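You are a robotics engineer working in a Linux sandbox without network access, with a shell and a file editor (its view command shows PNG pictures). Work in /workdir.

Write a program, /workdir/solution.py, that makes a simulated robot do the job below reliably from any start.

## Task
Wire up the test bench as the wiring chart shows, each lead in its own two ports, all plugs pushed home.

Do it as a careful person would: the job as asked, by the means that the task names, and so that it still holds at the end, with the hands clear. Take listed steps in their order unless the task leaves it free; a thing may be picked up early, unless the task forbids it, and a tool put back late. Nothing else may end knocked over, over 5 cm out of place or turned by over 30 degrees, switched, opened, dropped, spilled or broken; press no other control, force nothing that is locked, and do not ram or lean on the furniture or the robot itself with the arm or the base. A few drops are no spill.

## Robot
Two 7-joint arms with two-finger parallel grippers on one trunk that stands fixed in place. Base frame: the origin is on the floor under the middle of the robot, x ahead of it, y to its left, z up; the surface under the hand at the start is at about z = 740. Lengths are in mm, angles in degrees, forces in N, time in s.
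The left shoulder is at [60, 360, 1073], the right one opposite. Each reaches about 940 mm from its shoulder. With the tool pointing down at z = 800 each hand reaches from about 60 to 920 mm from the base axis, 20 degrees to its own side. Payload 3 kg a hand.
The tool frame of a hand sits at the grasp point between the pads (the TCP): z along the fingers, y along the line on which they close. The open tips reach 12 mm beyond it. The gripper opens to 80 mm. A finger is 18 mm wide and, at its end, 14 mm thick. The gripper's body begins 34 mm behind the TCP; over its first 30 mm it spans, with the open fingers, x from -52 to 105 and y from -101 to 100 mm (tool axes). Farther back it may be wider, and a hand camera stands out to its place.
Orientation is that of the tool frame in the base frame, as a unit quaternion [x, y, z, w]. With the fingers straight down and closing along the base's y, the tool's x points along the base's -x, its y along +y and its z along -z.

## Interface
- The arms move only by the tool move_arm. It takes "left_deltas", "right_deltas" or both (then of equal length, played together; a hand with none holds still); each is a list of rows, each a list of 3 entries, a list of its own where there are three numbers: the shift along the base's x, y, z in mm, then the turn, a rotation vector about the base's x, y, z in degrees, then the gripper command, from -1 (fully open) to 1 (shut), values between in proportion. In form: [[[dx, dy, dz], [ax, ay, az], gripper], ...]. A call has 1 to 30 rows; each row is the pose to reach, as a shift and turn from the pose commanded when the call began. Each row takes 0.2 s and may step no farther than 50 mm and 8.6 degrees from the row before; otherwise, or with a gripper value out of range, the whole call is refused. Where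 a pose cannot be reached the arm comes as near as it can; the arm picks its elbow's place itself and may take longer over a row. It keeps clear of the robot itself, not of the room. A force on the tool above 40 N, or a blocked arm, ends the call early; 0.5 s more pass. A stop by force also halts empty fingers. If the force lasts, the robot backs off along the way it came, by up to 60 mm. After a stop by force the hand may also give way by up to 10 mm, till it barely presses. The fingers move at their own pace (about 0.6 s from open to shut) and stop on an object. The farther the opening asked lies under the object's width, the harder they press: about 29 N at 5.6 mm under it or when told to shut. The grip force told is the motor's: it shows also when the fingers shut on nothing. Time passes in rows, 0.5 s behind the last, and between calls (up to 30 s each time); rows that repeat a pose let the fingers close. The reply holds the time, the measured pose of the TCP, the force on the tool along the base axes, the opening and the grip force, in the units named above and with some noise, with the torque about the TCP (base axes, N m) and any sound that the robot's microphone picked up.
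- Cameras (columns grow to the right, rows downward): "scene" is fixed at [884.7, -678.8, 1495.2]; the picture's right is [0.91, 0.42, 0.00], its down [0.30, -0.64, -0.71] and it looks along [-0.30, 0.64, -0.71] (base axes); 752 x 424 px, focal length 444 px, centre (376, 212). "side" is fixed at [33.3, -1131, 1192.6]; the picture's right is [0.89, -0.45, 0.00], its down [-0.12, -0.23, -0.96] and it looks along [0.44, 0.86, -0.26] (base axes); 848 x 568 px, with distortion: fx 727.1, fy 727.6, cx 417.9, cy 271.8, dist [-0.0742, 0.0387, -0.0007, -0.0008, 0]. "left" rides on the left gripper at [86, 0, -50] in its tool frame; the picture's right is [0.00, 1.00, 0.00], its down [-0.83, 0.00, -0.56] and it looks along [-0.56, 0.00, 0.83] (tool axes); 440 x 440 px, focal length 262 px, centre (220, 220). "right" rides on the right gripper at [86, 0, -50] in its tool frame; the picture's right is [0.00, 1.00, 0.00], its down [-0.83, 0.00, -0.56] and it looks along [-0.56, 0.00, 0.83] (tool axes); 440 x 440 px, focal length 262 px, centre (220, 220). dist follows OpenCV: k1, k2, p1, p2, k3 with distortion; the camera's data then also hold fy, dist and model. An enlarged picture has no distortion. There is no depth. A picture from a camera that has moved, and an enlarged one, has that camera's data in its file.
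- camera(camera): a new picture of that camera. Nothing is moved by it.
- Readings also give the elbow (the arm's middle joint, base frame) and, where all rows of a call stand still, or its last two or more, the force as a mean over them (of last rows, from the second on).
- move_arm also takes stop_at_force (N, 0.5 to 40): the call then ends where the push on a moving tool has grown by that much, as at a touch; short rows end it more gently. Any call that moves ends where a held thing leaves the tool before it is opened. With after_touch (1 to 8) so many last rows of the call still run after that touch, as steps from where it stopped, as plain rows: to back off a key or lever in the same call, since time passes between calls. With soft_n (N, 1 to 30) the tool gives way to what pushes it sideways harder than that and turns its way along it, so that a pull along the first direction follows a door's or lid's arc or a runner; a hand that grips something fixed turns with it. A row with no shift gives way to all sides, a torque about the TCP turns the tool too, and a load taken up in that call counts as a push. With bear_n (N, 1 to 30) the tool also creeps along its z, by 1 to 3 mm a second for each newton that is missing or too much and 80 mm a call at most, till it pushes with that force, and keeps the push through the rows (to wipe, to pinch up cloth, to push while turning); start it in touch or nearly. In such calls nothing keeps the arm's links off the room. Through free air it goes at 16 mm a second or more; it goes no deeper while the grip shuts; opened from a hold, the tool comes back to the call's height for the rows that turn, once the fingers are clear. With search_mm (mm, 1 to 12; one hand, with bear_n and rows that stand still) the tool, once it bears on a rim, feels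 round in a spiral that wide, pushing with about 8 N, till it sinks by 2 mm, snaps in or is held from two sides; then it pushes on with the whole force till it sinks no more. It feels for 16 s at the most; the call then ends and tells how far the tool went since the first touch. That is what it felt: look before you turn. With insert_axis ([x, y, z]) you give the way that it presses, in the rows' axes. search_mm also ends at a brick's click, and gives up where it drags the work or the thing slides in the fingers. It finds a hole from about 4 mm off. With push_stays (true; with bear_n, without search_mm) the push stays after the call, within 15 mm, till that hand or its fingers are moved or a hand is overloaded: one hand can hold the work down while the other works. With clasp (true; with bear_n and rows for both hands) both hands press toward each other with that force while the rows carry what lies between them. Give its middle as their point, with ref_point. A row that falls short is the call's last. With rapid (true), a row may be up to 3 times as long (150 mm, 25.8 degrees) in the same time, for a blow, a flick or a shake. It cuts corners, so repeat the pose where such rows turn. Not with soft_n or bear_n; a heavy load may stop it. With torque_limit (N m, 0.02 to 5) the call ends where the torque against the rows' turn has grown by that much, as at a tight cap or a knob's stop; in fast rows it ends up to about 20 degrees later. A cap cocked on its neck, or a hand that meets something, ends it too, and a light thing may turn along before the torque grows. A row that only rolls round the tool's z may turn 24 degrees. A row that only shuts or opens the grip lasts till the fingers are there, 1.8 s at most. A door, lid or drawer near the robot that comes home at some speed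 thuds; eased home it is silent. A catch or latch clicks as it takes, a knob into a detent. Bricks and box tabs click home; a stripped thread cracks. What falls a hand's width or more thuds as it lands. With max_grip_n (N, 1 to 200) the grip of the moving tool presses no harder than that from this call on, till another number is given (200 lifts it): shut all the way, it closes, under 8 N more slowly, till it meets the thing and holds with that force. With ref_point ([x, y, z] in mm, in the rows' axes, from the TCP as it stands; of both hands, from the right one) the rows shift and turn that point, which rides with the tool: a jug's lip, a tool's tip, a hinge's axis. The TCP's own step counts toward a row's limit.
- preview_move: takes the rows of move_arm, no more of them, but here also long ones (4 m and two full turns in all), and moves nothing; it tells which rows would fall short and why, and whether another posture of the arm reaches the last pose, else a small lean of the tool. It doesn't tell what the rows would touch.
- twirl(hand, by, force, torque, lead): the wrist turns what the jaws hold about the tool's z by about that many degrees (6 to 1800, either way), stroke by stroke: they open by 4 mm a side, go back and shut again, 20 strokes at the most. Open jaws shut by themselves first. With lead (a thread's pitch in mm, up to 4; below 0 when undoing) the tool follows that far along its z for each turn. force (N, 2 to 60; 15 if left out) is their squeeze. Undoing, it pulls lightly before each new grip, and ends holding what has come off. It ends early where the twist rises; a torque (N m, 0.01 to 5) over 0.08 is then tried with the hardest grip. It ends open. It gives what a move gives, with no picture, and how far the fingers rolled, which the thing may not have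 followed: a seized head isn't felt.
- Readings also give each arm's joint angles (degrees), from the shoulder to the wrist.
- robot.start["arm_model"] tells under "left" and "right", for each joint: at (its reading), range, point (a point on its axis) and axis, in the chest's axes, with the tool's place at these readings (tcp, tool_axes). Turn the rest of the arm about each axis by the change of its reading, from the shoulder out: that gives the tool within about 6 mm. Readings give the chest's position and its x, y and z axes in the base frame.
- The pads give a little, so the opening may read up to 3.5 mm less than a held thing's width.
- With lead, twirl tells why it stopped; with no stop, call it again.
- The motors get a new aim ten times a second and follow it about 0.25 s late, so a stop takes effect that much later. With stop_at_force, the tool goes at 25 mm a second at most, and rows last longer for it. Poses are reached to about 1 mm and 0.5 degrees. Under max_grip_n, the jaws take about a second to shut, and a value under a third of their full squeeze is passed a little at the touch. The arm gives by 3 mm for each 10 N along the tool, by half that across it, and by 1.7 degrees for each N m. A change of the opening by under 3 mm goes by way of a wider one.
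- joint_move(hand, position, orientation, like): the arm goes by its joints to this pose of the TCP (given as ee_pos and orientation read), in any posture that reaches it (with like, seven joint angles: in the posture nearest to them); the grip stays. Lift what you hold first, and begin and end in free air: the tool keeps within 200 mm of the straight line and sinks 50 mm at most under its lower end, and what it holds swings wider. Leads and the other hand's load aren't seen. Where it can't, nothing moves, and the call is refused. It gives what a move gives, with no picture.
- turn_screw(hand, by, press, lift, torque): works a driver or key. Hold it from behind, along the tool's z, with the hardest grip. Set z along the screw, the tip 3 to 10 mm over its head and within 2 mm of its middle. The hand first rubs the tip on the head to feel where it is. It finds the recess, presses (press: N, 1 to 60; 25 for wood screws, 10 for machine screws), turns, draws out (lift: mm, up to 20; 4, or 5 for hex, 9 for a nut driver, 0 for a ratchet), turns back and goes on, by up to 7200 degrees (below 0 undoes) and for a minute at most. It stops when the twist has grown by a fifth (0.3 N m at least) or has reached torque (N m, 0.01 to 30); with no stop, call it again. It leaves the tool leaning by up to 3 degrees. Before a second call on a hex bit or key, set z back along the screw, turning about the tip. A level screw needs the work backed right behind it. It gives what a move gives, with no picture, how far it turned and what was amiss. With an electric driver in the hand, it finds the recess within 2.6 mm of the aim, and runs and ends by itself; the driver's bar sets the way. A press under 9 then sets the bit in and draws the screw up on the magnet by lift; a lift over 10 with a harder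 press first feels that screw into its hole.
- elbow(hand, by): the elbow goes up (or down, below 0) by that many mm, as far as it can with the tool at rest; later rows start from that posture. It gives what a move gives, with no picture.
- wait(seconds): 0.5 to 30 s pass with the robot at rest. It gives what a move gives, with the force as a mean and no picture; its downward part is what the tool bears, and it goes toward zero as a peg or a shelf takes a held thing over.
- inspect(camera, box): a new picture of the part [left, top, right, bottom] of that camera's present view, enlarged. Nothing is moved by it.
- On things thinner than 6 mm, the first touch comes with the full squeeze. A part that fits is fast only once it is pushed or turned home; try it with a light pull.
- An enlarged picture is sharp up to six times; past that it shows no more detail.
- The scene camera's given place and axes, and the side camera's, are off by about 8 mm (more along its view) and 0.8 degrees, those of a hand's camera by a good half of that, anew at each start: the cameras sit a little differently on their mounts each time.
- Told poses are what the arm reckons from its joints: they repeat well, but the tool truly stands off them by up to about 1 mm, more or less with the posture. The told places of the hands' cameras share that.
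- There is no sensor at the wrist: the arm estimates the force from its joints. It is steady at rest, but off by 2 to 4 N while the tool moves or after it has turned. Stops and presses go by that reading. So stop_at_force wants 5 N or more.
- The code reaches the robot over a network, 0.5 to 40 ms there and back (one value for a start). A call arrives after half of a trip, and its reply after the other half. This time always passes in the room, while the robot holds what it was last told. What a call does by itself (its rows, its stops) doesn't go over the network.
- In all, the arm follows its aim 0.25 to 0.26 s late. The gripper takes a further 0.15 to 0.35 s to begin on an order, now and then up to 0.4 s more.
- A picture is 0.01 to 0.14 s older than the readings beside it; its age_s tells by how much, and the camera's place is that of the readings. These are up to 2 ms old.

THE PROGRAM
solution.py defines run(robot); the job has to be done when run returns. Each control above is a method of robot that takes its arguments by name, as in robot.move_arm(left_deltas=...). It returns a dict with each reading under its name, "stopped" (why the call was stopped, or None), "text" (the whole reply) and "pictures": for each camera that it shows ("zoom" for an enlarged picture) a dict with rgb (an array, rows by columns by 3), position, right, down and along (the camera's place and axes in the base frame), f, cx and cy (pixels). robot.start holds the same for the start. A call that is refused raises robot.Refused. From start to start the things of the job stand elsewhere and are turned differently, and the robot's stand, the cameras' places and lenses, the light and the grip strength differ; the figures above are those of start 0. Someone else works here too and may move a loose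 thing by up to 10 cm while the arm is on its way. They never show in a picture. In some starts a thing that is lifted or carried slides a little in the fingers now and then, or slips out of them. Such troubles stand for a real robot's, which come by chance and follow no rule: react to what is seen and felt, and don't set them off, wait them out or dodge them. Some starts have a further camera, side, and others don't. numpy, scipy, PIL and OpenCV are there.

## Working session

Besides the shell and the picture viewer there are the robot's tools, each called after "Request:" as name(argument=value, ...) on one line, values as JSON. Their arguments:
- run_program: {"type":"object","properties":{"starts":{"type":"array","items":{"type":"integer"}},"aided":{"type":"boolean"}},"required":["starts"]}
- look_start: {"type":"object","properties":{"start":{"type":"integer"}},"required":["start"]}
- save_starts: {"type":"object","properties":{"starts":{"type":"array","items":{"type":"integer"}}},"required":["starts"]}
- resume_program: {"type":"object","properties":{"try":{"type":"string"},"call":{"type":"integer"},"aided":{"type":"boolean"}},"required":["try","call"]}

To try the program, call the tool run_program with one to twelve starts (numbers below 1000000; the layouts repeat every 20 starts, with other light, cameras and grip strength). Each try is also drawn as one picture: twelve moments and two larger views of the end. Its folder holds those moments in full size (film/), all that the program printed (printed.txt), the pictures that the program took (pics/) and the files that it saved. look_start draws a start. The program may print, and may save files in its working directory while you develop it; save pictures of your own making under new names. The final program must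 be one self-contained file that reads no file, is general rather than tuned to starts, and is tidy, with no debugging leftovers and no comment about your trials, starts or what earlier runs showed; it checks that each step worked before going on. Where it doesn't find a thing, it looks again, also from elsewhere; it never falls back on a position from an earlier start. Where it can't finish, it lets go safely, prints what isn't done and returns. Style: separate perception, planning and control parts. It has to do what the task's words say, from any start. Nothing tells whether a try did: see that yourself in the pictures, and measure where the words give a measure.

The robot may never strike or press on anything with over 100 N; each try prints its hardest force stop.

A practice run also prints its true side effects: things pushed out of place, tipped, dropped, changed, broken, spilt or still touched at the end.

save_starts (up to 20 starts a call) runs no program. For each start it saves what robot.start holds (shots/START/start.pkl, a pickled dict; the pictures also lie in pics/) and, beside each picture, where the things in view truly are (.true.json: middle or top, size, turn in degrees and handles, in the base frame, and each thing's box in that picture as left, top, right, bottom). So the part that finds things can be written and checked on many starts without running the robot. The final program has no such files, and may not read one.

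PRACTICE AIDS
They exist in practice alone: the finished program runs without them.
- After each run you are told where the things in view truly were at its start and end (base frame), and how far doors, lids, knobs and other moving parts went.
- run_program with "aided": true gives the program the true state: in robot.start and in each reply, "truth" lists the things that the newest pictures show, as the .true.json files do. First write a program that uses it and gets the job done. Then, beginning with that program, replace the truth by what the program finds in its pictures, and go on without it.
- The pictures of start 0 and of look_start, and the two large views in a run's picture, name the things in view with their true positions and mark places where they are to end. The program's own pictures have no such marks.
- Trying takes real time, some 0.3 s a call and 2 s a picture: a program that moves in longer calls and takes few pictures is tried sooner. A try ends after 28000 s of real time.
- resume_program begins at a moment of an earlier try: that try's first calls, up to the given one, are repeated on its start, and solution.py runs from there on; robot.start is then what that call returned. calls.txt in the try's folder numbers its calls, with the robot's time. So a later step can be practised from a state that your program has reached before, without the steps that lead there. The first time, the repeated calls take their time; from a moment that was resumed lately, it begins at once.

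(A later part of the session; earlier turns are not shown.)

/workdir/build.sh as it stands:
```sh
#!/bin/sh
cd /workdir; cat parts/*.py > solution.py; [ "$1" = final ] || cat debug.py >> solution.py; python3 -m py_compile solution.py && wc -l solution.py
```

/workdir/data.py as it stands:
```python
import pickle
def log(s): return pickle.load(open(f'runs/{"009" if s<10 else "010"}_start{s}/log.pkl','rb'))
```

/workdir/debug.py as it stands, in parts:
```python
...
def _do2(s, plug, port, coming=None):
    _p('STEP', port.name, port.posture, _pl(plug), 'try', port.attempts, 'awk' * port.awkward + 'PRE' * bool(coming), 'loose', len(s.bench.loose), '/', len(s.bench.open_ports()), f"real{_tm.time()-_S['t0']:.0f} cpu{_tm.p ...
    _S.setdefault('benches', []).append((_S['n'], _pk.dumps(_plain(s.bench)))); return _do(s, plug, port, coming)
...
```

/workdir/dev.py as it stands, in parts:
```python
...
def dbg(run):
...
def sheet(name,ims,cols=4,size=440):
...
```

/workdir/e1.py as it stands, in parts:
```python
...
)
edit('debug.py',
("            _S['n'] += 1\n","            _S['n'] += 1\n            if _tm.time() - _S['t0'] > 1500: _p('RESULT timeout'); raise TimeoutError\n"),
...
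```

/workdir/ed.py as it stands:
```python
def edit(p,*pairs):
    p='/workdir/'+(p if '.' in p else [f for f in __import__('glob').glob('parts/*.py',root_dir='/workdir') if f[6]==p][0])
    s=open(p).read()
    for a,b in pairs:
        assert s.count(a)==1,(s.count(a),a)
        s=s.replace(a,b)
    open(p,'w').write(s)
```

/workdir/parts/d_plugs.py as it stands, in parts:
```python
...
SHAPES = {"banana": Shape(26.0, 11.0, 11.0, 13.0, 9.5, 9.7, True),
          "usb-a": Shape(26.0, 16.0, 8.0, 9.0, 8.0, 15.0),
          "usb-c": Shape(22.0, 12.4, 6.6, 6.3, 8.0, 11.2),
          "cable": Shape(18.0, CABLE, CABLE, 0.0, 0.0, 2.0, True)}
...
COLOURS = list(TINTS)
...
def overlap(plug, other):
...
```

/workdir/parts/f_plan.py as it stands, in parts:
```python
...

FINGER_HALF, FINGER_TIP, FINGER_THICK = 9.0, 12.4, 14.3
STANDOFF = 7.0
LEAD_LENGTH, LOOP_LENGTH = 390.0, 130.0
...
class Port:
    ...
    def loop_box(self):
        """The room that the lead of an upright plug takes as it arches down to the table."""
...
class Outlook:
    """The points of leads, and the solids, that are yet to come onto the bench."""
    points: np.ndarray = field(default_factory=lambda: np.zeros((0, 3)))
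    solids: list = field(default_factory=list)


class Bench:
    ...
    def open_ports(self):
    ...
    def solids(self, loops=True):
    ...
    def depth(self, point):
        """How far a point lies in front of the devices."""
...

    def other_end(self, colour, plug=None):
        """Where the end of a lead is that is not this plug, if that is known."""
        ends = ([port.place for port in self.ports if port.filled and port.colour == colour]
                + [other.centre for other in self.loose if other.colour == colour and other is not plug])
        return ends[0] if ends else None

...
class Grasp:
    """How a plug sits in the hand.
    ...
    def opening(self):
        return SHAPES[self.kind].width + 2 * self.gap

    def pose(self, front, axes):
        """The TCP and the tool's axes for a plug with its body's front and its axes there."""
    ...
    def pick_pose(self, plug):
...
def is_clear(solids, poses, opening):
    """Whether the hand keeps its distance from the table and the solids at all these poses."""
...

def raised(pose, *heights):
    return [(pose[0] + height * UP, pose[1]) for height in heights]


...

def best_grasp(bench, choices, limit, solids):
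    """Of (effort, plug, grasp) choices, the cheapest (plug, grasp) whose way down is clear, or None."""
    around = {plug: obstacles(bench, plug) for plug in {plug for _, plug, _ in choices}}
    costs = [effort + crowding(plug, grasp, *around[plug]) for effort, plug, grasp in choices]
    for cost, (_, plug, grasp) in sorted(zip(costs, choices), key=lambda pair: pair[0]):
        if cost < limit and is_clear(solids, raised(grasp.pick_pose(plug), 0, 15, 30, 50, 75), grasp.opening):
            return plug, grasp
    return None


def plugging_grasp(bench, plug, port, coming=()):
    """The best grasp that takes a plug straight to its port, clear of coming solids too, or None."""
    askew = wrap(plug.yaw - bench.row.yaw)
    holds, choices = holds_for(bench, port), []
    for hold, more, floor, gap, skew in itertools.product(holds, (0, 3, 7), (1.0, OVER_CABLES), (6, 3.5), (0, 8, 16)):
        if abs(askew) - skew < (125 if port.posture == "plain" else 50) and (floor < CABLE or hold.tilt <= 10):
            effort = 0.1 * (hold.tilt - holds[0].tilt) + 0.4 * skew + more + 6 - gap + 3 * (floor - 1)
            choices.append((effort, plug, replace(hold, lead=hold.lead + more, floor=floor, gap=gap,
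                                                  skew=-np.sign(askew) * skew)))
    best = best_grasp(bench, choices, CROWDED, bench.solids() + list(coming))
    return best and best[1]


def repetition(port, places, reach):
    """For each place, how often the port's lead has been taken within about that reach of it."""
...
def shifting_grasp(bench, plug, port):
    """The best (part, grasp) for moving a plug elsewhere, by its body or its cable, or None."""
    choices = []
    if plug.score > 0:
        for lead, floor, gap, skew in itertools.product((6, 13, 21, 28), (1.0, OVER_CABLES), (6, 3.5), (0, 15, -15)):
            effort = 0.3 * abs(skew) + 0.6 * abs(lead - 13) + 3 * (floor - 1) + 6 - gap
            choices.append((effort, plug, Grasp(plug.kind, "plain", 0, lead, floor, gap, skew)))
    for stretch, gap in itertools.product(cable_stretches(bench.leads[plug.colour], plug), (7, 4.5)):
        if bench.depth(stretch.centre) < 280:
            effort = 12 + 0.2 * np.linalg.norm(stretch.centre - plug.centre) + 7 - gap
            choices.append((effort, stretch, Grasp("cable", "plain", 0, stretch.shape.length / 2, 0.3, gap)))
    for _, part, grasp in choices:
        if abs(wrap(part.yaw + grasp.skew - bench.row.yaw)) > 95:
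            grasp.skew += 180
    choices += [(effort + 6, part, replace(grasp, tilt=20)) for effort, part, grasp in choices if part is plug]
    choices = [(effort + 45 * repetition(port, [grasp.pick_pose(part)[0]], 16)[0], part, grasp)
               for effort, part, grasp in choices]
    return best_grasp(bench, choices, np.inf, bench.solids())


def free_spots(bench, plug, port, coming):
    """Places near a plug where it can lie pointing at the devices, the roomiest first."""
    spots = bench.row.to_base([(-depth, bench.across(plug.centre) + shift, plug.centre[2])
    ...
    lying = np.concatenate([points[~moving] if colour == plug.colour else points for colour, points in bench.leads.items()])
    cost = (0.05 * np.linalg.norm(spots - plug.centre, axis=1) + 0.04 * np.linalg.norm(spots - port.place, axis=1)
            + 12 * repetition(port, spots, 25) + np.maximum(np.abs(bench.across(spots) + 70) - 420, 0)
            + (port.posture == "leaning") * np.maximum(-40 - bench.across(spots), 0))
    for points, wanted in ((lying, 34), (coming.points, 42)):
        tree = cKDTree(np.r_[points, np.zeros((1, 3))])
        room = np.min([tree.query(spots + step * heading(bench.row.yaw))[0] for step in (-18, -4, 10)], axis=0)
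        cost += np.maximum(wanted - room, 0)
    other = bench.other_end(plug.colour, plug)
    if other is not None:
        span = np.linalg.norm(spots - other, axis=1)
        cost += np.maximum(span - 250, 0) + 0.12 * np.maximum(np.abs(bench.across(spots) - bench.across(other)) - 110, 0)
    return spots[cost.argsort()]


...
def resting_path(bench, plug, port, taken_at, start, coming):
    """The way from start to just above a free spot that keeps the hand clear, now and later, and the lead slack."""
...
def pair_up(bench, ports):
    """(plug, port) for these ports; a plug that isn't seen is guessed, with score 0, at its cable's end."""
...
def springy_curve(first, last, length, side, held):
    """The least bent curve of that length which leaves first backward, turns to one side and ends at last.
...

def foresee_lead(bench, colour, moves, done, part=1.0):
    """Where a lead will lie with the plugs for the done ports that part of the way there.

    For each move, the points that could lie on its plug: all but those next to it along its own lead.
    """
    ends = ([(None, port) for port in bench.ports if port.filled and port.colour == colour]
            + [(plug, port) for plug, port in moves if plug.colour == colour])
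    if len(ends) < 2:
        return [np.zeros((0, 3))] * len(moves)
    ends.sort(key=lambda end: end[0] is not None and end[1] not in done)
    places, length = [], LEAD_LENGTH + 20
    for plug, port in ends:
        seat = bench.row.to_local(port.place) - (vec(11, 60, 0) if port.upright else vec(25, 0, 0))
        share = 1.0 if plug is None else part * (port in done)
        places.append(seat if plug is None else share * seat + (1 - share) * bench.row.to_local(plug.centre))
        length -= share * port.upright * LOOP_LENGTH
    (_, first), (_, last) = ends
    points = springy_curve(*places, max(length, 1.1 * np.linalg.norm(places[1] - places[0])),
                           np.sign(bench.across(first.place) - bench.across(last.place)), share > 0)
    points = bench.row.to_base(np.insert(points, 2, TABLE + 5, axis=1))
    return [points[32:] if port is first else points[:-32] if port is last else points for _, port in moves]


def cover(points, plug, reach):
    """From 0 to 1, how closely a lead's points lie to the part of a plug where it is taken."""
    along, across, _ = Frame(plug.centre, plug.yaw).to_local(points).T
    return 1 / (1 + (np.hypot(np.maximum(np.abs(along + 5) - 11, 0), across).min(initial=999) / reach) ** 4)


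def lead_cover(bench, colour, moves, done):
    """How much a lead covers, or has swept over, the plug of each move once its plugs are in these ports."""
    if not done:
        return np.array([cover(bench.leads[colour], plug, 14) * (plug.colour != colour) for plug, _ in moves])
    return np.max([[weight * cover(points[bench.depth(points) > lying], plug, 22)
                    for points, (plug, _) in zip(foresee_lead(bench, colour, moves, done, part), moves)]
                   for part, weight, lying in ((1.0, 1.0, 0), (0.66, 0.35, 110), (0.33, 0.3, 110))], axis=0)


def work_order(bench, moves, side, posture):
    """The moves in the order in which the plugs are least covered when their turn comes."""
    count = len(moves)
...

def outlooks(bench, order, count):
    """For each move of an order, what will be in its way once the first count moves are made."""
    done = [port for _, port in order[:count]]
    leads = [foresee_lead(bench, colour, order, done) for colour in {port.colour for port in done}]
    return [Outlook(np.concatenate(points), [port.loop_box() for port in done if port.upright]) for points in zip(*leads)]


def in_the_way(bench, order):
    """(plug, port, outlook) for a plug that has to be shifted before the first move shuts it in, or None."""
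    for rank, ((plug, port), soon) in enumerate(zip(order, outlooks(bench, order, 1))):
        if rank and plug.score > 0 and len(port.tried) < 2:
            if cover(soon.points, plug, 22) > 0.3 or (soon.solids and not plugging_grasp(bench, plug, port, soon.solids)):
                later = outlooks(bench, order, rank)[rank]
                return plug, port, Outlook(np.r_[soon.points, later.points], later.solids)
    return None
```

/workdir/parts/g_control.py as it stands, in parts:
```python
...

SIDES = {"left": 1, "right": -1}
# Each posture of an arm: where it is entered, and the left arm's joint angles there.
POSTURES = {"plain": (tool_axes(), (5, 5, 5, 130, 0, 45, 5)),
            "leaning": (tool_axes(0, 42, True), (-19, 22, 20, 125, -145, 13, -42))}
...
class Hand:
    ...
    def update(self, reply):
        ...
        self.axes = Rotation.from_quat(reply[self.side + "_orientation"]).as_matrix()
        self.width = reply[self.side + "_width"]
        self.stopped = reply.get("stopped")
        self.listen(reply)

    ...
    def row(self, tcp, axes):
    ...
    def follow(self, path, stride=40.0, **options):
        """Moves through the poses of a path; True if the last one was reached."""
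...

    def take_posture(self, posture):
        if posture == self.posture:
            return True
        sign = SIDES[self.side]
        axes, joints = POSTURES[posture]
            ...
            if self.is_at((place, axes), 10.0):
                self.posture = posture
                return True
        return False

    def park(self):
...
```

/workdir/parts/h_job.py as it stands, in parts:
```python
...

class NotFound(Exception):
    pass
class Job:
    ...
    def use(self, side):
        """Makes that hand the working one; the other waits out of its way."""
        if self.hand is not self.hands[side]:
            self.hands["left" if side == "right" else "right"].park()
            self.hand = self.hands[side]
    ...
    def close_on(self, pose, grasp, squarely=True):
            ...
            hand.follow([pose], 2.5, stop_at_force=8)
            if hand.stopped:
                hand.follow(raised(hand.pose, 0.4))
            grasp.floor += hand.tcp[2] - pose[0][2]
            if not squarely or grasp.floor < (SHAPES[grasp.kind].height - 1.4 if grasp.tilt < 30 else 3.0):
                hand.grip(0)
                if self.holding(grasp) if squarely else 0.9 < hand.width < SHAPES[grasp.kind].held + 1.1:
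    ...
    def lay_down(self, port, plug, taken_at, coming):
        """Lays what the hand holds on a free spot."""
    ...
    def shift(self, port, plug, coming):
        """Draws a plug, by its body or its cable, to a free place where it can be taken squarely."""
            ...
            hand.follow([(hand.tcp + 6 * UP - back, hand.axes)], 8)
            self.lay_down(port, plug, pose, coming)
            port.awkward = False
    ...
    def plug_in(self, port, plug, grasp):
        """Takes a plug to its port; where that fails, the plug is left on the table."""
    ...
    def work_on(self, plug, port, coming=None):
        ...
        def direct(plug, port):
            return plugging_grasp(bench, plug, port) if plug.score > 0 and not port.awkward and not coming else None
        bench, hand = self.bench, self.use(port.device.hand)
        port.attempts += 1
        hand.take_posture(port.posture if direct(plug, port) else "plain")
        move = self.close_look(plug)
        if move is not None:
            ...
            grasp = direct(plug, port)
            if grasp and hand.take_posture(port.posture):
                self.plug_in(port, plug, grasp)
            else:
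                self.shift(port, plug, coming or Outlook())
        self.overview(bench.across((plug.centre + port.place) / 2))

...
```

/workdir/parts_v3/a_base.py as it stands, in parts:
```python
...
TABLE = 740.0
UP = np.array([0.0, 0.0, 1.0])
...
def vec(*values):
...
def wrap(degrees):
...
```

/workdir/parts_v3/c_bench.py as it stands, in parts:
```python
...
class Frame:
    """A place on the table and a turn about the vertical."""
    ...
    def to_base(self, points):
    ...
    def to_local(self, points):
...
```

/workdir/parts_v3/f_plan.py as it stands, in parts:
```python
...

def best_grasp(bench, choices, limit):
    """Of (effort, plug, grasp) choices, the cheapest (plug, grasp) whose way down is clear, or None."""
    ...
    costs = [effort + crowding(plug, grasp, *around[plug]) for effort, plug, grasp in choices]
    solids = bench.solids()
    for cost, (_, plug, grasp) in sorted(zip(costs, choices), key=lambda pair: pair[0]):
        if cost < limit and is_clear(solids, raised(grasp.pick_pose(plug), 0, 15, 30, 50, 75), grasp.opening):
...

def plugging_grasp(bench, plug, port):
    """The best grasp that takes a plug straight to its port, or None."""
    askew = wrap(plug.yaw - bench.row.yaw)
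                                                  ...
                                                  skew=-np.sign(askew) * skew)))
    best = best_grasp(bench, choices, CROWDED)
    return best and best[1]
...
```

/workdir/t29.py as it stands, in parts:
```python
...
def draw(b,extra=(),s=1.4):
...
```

View /workdir/v/sv.png

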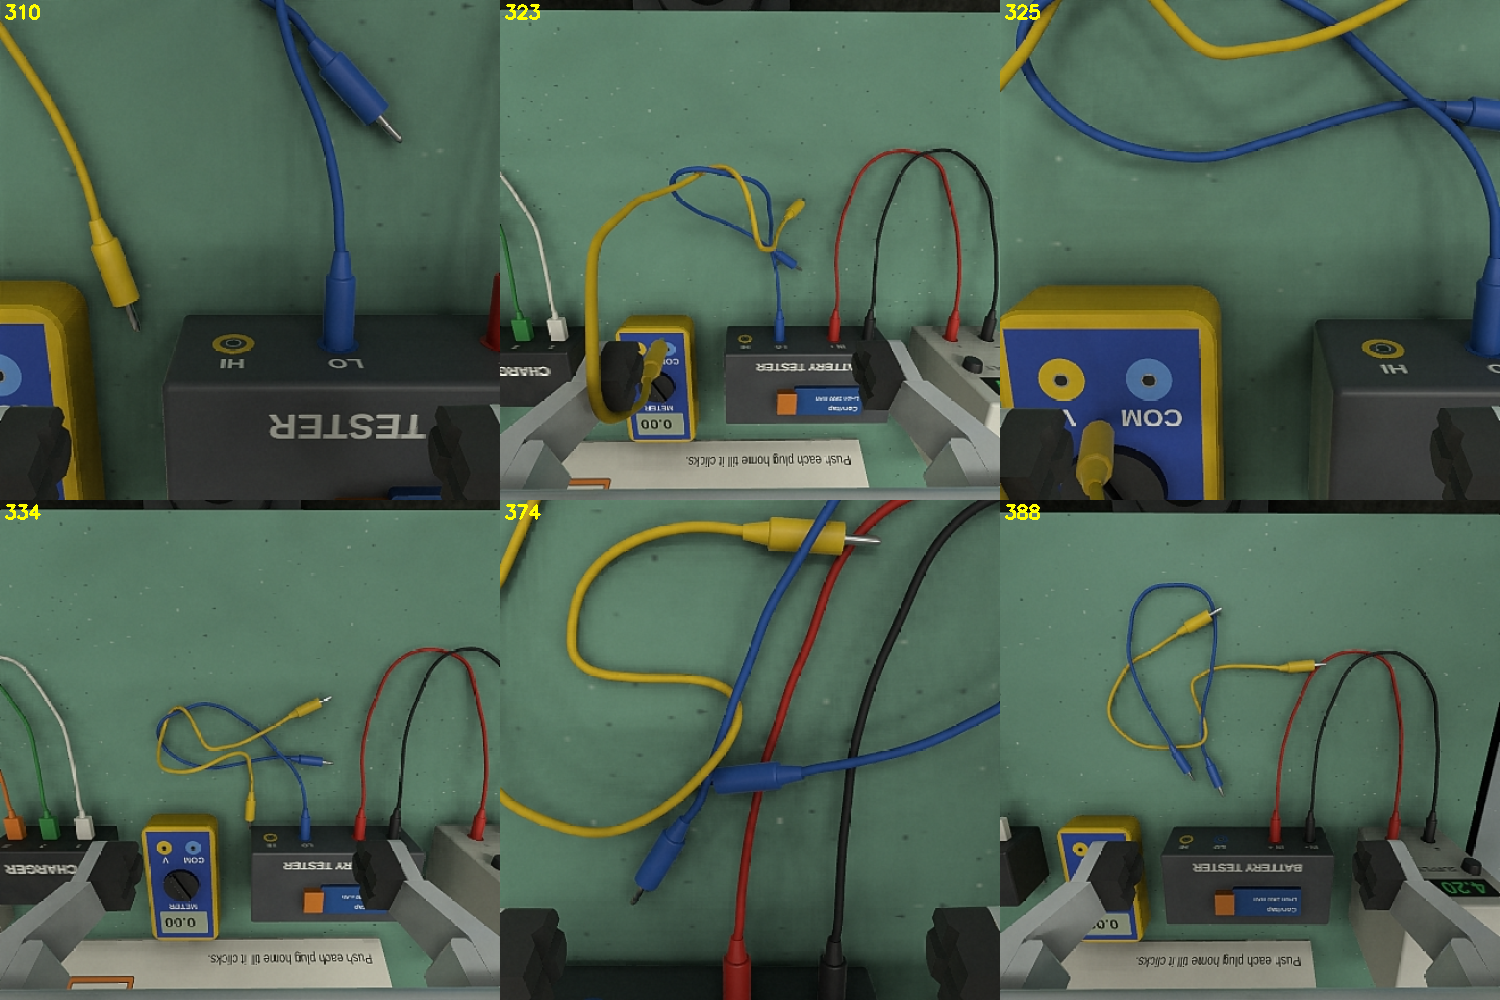

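```bash
cd /workdir && python3 - <<'EOF'
import sys; sys.path.insert(0,'/workdir')
from ed import edit
s=open('parts/f_plan.py').read()
i=s.index('def foresee_lead(')
s=s[:i]+'''def foresee_lead(bench, colour, moves, done, part=1.0):
    """For each move, the outlook from one lead, with its plugs for the done ports that part of the way there."""
    ends = ([(None, port) for port in bench.ports if port.filled and port.colour == colour]
            + [(plug, port) for plug, port in moves if plug.colour == colour])
    if len(ends) < 2:
        return [Outlook()] * len(moves)
    ends.sort(key=lambda end: end[0] is not None and end[1] not in done)
    places, length = [], LEAD_LENGTH + 20
    for plug, port in ends:
        seat = bench.row.to_local(port.place) - (vec(11, 60, 0) if port.upright else vec(25, 0, 0))
        share = 1.0 if plug is None else part * (port in done)
        places.append(seat if plug is None else share * seat + (1 - share) * bench.row.to_local(plug.centre))
        length -= share * port.upright * LOOP_LENGTH
    (_, first), (_, last) = ends
    length = max(length, 1.1 * np.linalg.norm(places[1] - places[0]))
    points = bench.row.to_base(np.insert(springy_curve(*places, length, bench.side(first), share > 0), 2, TABLE + 5, axis=1))
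    loops = [port.loop_box() for port in (first, last) if port.upright and port in done]
    return [Outlook(points[:-32], loops, [first.place]) if port is last else Outlook(points, loops) for _, port in moves]


def cover(points, plug, reach):
    """From 0 to 1, how closely a lead's points lie to the part of a plug where it is taken."""
    along, across, _ = Frame(plug.centre, plug.yaw).to_local(points).T
    return 1 / (1 + (np.hypot(np.maximum(np.abs(along + 5) - 11, 0), across).min(initial=999) / reach) ** 4)


def hindrance(bench, plug, port, coming):
    """From 0 to 1, how badly a plug will be covered, crossed by its own lead or too near a loop to take."""
    hold = Grasp(port.kind, port.posture, 0 if port.posture == "plain" else 45, 15.0)
    crossed = any(bench.side(port) * (bench.across(plug.centre) - bench.across(end)) < 15 for end in coming.partners)
    barred = coming.solids and not is_clear(coming.solids, [hold.pick_pose(replace(plug, yaw=bench.row.yaw))], 24.0)
    return max(cover(coming.points, plug, 22), float(crossed), 0.8 * bool(barred))


def lead_cover(bench, colour, moves, done):
    """How much a lead hinders, or has swept over, the plug of each move once its plugs are in these ports."""
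    if not done:
        return np.array([cover(bench.leads[colour], plug, 14) * (plug.colour != colour) for plug, _ in moves])
    covers = [[hindrance(bench, *move, coming) for move, coming in zip(moves, foresee_lead(bench, colour, moves, done))]]
    for part in (0.33, 0.66):
        covers.append([0.3 * cover(coming.points[bench.depth(coming.points) > 110], plug, 22)
                       for (plug, _), coming in zip(moves, foresee_lead(bench, colour, moves, done, part))])
    return np.max(covers, axis=0)


'''+s[s.index('def work_order('):s.index('def outlooks(')]+'''def outlooks(bench, order, count):
    """For each move of an order, what will be in its way once the first count moves are made."""
    done = [port for _, port in order[:count]]
    leads = [foresee_lead(bench, colour, order, done) for colour in COLOURS if any(port.colour == colour for port in done)]
    return [sum(parts, Outlook()) for parts in zip(*leads)]


def in_the_way(bench, order):
    """(plug, port, outlook) for a plug that has to be shifted before the first move shuts it in, or None."""
    for rank, ((plug, port), soon) in enumerate(zip(order, outlooks(bench, order, 1))):
        if rank and plug.score > 0 and len(port.tried) < 2 and hindrance(bench, plug, port, soon) > 0.35:
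            return plug, port, soon + outlooks(bench, order, rank)[rank]
    return None
'''
open('parts/f_plan.py','w').write(s)
edit('f',
('''    """The points of leads, and the solids, that are yet to come onto the bench."""
    points: np.ndarray = field(default_factory=lambda: np.zeros((0, 3)))
    solids: list = field(default_factory=list)
''','''    """What a loose plug has to expect: points of leads, solids, and places of its lead's other end."""
    points: np.ndarray = field(default_factory=lambda: np.zeros((0, 3)))
    solids: list = field(default_factory=list)
    partners: list = field(default_factory=list)

    def __add__(self, other):
        return Outlook(np.r_[self.points, other.points], self.solids + other.solids, self.partners + other.partners)
'''),
('''    def other_end(self, colour, plug=None):''','''    def side(self, port):
        """1 if a port is to the left of the other port of its lead, else -1."""
        return np.sign(sum(self.across(port.place) - self.across(other.place)
                           for other in self.ports if other.colour == port.colour))

    def other_end(self, colour, plug=None):'''),
('''        return SHAPES[self.kind].width + 2 * self.gap
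''','''        skew = np.radians(max(abs(self.turning) - 15, 0))
        return SHAPES[self.kind].width / np.cos(skew) + 2 * (self.gap + 1.4 * FINGER_HALF * np.tan(skew))

    @property
    def turning(self):
        """How far closing turns the plug."""
        return wrap(2 * self.skew) / 2
'''),
('''def plugging_grasp(bench, plug, port, coming=()):
    """The best grasp that takes a plug straight to its port, clear of coming solids too, or None."""''','''def plugging_grasp(bench, plug, port):
    """The best grasp that takes a plug straight to its port, or None."""'''),
("def best_grasp(bench, choices, limit, solids):","def best_grasp(bench, choices, limit):"),
("    for cost, (_, plug","    solids = bench.solids()\n    for cost, (_, plug"),
("CROWDED, bench.solids() + list(coming))","CROWDED)"),
("np.inf, bench.solids())","np.inf)"),
("(6, 3.5), (0, 8, 16)):","(6, 3.5), (0, 8, 16, 28)):"),
("(6, 3.5), (0, 15, -15)):","(6, 3.5), range(-45, 46, 15)):"),
("""    cost = (0.05 * np.linalg.norm(spots - plug.centre, axis=1) + 0.04 * np.linalg.norm(spots - port.place, axis=1)
            + 12 * repetition(port, spots, 25) + np.maximum(np.abs(bench.across(spots) + 70) - 420, 0)
            + (port.posture == "leaning") * np.maximum(-40 - bench.across(spots), 0))
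""","""    aside, detour = bench.across(spots), np.abs(bench.across(spots) - bench.across(port.place))
    cost = (0.09 * np.linalg.norm(spots - plug.centre, axis=1) + 0.03 * detour + 12 * repetition(port, spots, 25)
            + 0.2 * np.maximum(detour - abs(bench.across(plug.centre) - bench.across(port.place)) - 25, 0)
            + np.maximum(np.abs(aside + 70) - 420, 0) + np.maximum(overreach(port.device.hand, spots) + 30, 0)
            + (port.posture == "leaning") * np.maximum(-40 - aside, 0))
"""),
("""    if other is not None:
        span = np.linalg.norm(spots - other, axis=1)
        cost += np.maximum(span - 250, 0) + 0.12 * np.maximum(np.abs(bench.across(spots) - bench.across(other)) - 110, 0)
""","""    for end in coming.partners + ([] if other is None else [other]):
        apart = bench.side(port) * (aside - bench.across(end))
        cost += np.maximum(np.linalg.norm(spots - end, axis=1) - 250, 0) + np.maximum(40 - apart, 0.1 * (apart - 120)).clip(0)
"""),
('''def raised(pose, *heights):''','''def overreach(side, points):
    """How far points on the table lie beyond the easy reach of that hand."""
    return np.linalg.norm(points[..., :2] - SHOULDER * (1, SIDES[side]), axis=-1) - 770


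def raised(pose, *heights):'''),
("FINGER_HALF, FINGER_TIP, FINGER_THICK =",'SIDES = {"left": 1, "right": -1}\nSHOULDER = vec(60, 360)\nFINGER_HALF, FINGER_TIP, FINGER_THICK ='),
)
edit('g',('SIDES = {"left": 1, "right": -1}\n',''),
('''        self.width = reply[self.side + "_width"]
''','''        self.width = reply[self.side + "_width"]
        self.joints = vec(*reply[self.side + "_joint angles"])
'''),
('''    def take_posture(self, posture):
        if posture == self.posture:
''','''    def take_posture(self, posture):
        """Brings the arm into a posture, also where its elbow has wandered from it; True if it is in it."""
        if posture == self.posture and np.abs(self.joints[[0, 2]]).max() < 85:
'''),
('''                self.posture = posture
                return True
        return False''','''                self.posture = posture
                break
        return self.posture == posture'''),
)
edit('h',
('''        bench, hand = self.bench, self.use(port.device.hand)
        port.attempts += 1
        hand.take_posture(port.posture if direct(plug, port) else "plain")
''','''        bench, side = self.bench, port.device.hand
        port.attempts += 1
        if direct(plug, port):
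            self.use(side).take_posture(port.posture)
        else:
            self.use(side if overreach(side, plug.centre) < 0 else OTHER[side]).take_posture("plain")
'''),
('''            if grasp and hand.take_posture(port.posture):
                self.plug_in(port, plug, grasp)
            else:
                self.shift(port, plug, coming or Outlook())
''','''            if not grasp:
                self.shift(port, plug, coming or Outlook())
            elif self.use(port.device.hand).take_posture(port.posture):
                self.plug_in(port, plug, grasp)
'''),
('''self.hands["left" if side == "right" else "right"].park()''','''self.hands[OTHER[side]].park()'''),
('''class NotFound(Exception):''','''OTHER = {"left": "right", "right": "left"}


class NotFound(Exception):'''),
('''            if hand.stopped:
                hand.follow(raised(hand.pose, 0.4))
''','''            if hand.stopped:
                hand.follow(raised(hand.pose, 0.4))
            elif abs(hand.tcp[2] - pose[0][2]) > 0.7:
                hand.follow([pose], stop_at_force=8)
'''),
('''            self.lay_down(port, plug, pose, coming)''','''            self.lay_down(port, replace(plug, yaw=plug.yaw + grasp.turning), pose, coming)'''),
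)
edit('f',("other.colour == colour and other is not plug])","other.colour == colour and (plug is None or not overlap(plug, other))])"))
edit('debug.py',("""'loose', len(s.bench.loose),""","""'j', s.hand.joints.round(), 'loose', len(s.bench.loose),"""))
EOF
grep -n "other_end" parts/*.py; cat > t34.py <<'EOF'
# dry planning on logged benches: the step that the present planner would take, with the spot drawn
exec(open('/workdir/t29.py').read().split("if __name__")[0])
ims=[]
for a in sys.argv[1:]:
    r,ns=a.split(':');V,B=dbg(r)
    for n in map(int,ns.split(',')):
        b=B[n];mv=pair_up(b,b.open_ports());o=work_order(b,mv,'left','plain');w=in_the_way(b,o)
        p,q,c=w or (*o[0],None);g=not c and p.score>0 and plugging_grasp(b,p,q)
        m=draw(b,[(None,c.points)] if c else []);lab=f"{r[9:]}:{n} {'PRE' if c else 'dir' if g else 'shift'} {q.name.split()[1]} / "+' '.join(x.name.split()[1] for _,x in o[:5])
        if not g:
            ch=shifting_grasp(b,p,q)
            if ch:
                pp=ch[1].pick_pose(ch[0]);w=resting_path(b,p,q,pp,(pp[0]+6*UP,pp[1]),c or Outlook())
                uv=lambda P:tuple((vec(420-b.across(P),30+b.depth(P))/1.4).astype(int).tolist())
                cv2.arrowedLine(m,uv(pp[0]),uv(w[-1][0]),(0,200,200),2);lab+=f' {ch[1].kind[0]} sk{ch[1].skew}'
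        m=np.pad(m,((22,0),(0,0),(0,0)));ims.append((lab,m))
sheet('a',ims,2,685)
EOF
python3 t34.py 015_start33:41,69 015_start37:41,278 015_start48:56,304 015_start36:58,73 015_start45:61 015_start27:237
```

```text
parts/f_plan.py:114:    def other_end(self, colour, plug=None):
parts/f_plan.py:389:    other = bench.other_end(plug.colour, plug)
parts/f_plan.py:406:    other = bench.other_end(plug.colour, plug)
parts/f_plan.py:436:        end = lead_end(bench.leads[colour], bench.other_end(colour)) if unpaired else None
```

View /workdir/v/a.png

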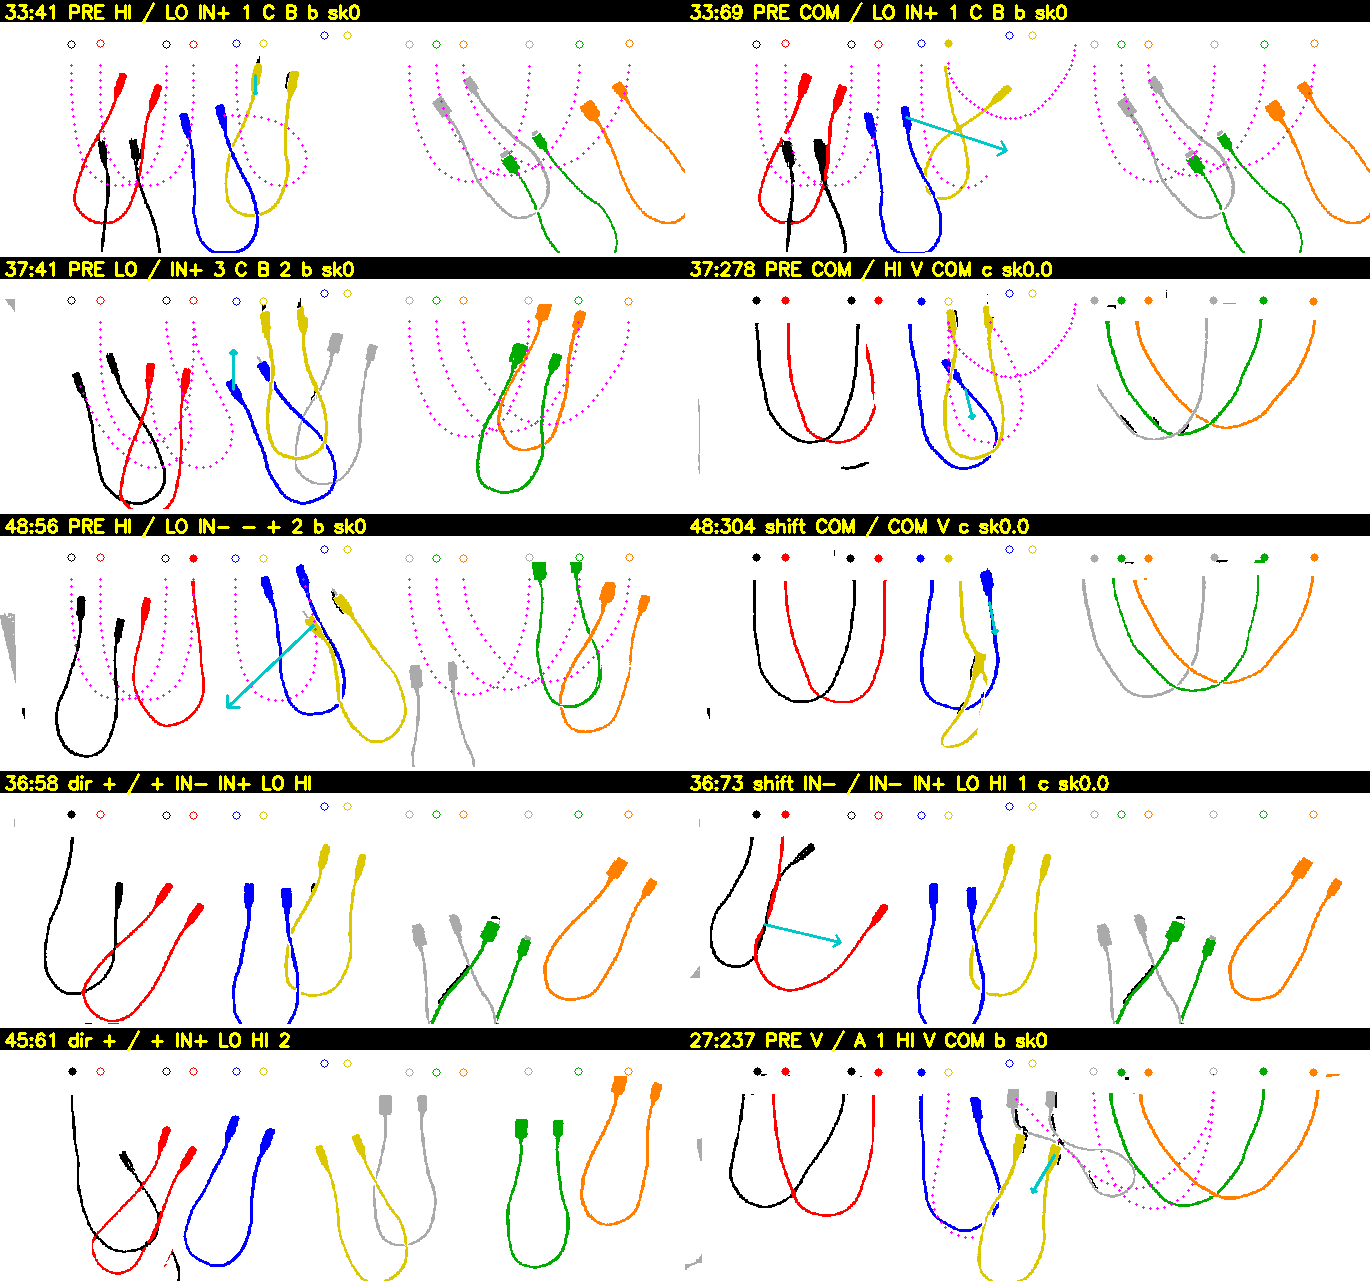

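```bash
cd /workdir && cat > t35.py <<'EOF'
exec(open('/workdir/dev.py').read())
import re,os
R=[]
for d in sorted(glob.glob('runs/01[345]_*')):
    r=os.path.basename(d)
    try: V,B=dbg(r)
    except Exception: continue
    ns=sorted(B)
    for n,m in zip(ns,ns[1:]):
        b,c=B[n],B[m];new=[p for p,q in zip(b.ports,c.ports) if q.filled and not p.filled]
        if len(new)!=1 or any(p.filled and not q.filled for p,q in zip(b.ports,c.ports)): continue
        mv=pair_up(b,b.open_ports());mv2={q.name:p for p,q in pair_up(c,c.open_ports())};col=new[0].colour
        if not any(q is new[0] for _,q in mv): continue
        cur=[foresee_lead(b,col,mv,new,t) for t in (.2,.4,.6,.8,1.)]
        for k,(p,q) in enumerate(mv):
            if q.colour==col or q.name not in mv2 or not p.score or not mv2[q.name].score or not len(cur[0][k].points): continue
            P=np.concatenate([x[k].points for x in cur]);low=P[b.depth(P)>100]
            own=b.leads[p.colour];own=own[np.linalg.norm(own-p.centre,axis=1)<70]
            f=lambda A,Q:cKDTree(np.r_[A,[[0,0,0]]]).query(Q)[0].min()
            touch=f(b.leads[col],b.leads[p.colour]) if len(b.leads[p.colour]) else 99
            R.append((r,n,np.linalg.norm(mv2[q.name].centre-p.centre),f(low,p.centre[None]),f(low,np.r_[own,p.centre[None]]),touch,f(cur[-1][k].points,p.centre[None]),c.depth(mv2[q.name].centre),new[0].upright))
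pickle.dump(R,open('drag2.pkl','wb'))
A=np.array([x[2:] for x in R],float);print(len(A),(A[:,0]>20).sum())
for nm,j in (('plug',1),('leg',2),('touch',3)):
    for lo,hi in ((0,6),(6,12),(12,20),(20,35),(35,999)):
        s=(A[:,j]>=lo)&(A[:,j]<hi);print(nm,lo,hi,s.sum(),(A[s,0]>20).sum(),(A[s,0]>45).sum())
for t in (0,1):
  for l in (0,1):
    s=((A[:,3]<6)==t)&((A[:,2]<10)==l);print('touch',t,'leg',l,s.sum(),(A[s,0]>20).sum(),(A[s,0]>45).sum())
EOF
python3 t35.py
```

```text
2333 48
plug 0 6 38 7 5
plug 6 12 36 6 2
plug 12 20 20 2 0
plug 20 35 54 4 4
plug 35 999 2185 29 25
leg 0 6 189 20 11
leg 6 12 49 2 2
leg 12 20 52 1 1
leg 20 35 113 3 2
leg 35 999 1930 22 20
touch 0 6 564 27 17
touch 6 12 46 3 2
touch 12 20 32 2 2
touch 20 35 99 0 0
touch 35 999 1592 16 15
touch 0 leg 0 1713 21 19
touch 0 leg 1 56 0 0
touch 1 leg 0 397 6 5
touch 1 leg 1 167 21 12
```

```bash
cd /workdir && python3 - <<'EOF'
import sys; sys.path.insert(0,'/workdir')
from ed import edit
edit('f',
("for points, wanted in ((lying, 34), (coming.points, 42)):","for points, wanted in ((lying, 36), (coming.points, 42)):"),
("        cost += np.maximum(wanted - room, 0)\n","        cost += np.maximum(wanted - room, 0) ** 2 / 30\n"),
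('''    for rank, ((plug, port), soon) in enumerate(zip(order, outlooks(bench, order, 1))):
        if rank and plug.score > 0 and len(port.tried) < 2 and hindrance(bench, plug, port, soon) > 0.35:
            return plug, port, soon + outlooks(bench, order, rank)[rank]
''','''    soon = outlooks(bench, order, 1)
    for rank in sorted(range(1, len(order)), key=lambda rank: not soon[rank].partners):
        plug, port = order[rank]
        if plug.score > 0 and len(port.tried) < 2 and hindrance(bench, plug, port, soon[rank]) > 0.35:
            return plug, port, soon[rank] + outlooks(bench, order, rank)[rank]
'''))
edit('debug.py',("> 1500:","> 1800:"))
EOF
python3 t34.py 015_start33:41,97 015_start37:41,84 015_start48:56,128 015_start34:58,178 015_start21:133,278; ./build.sh
```

```text
1802 solution.py
```

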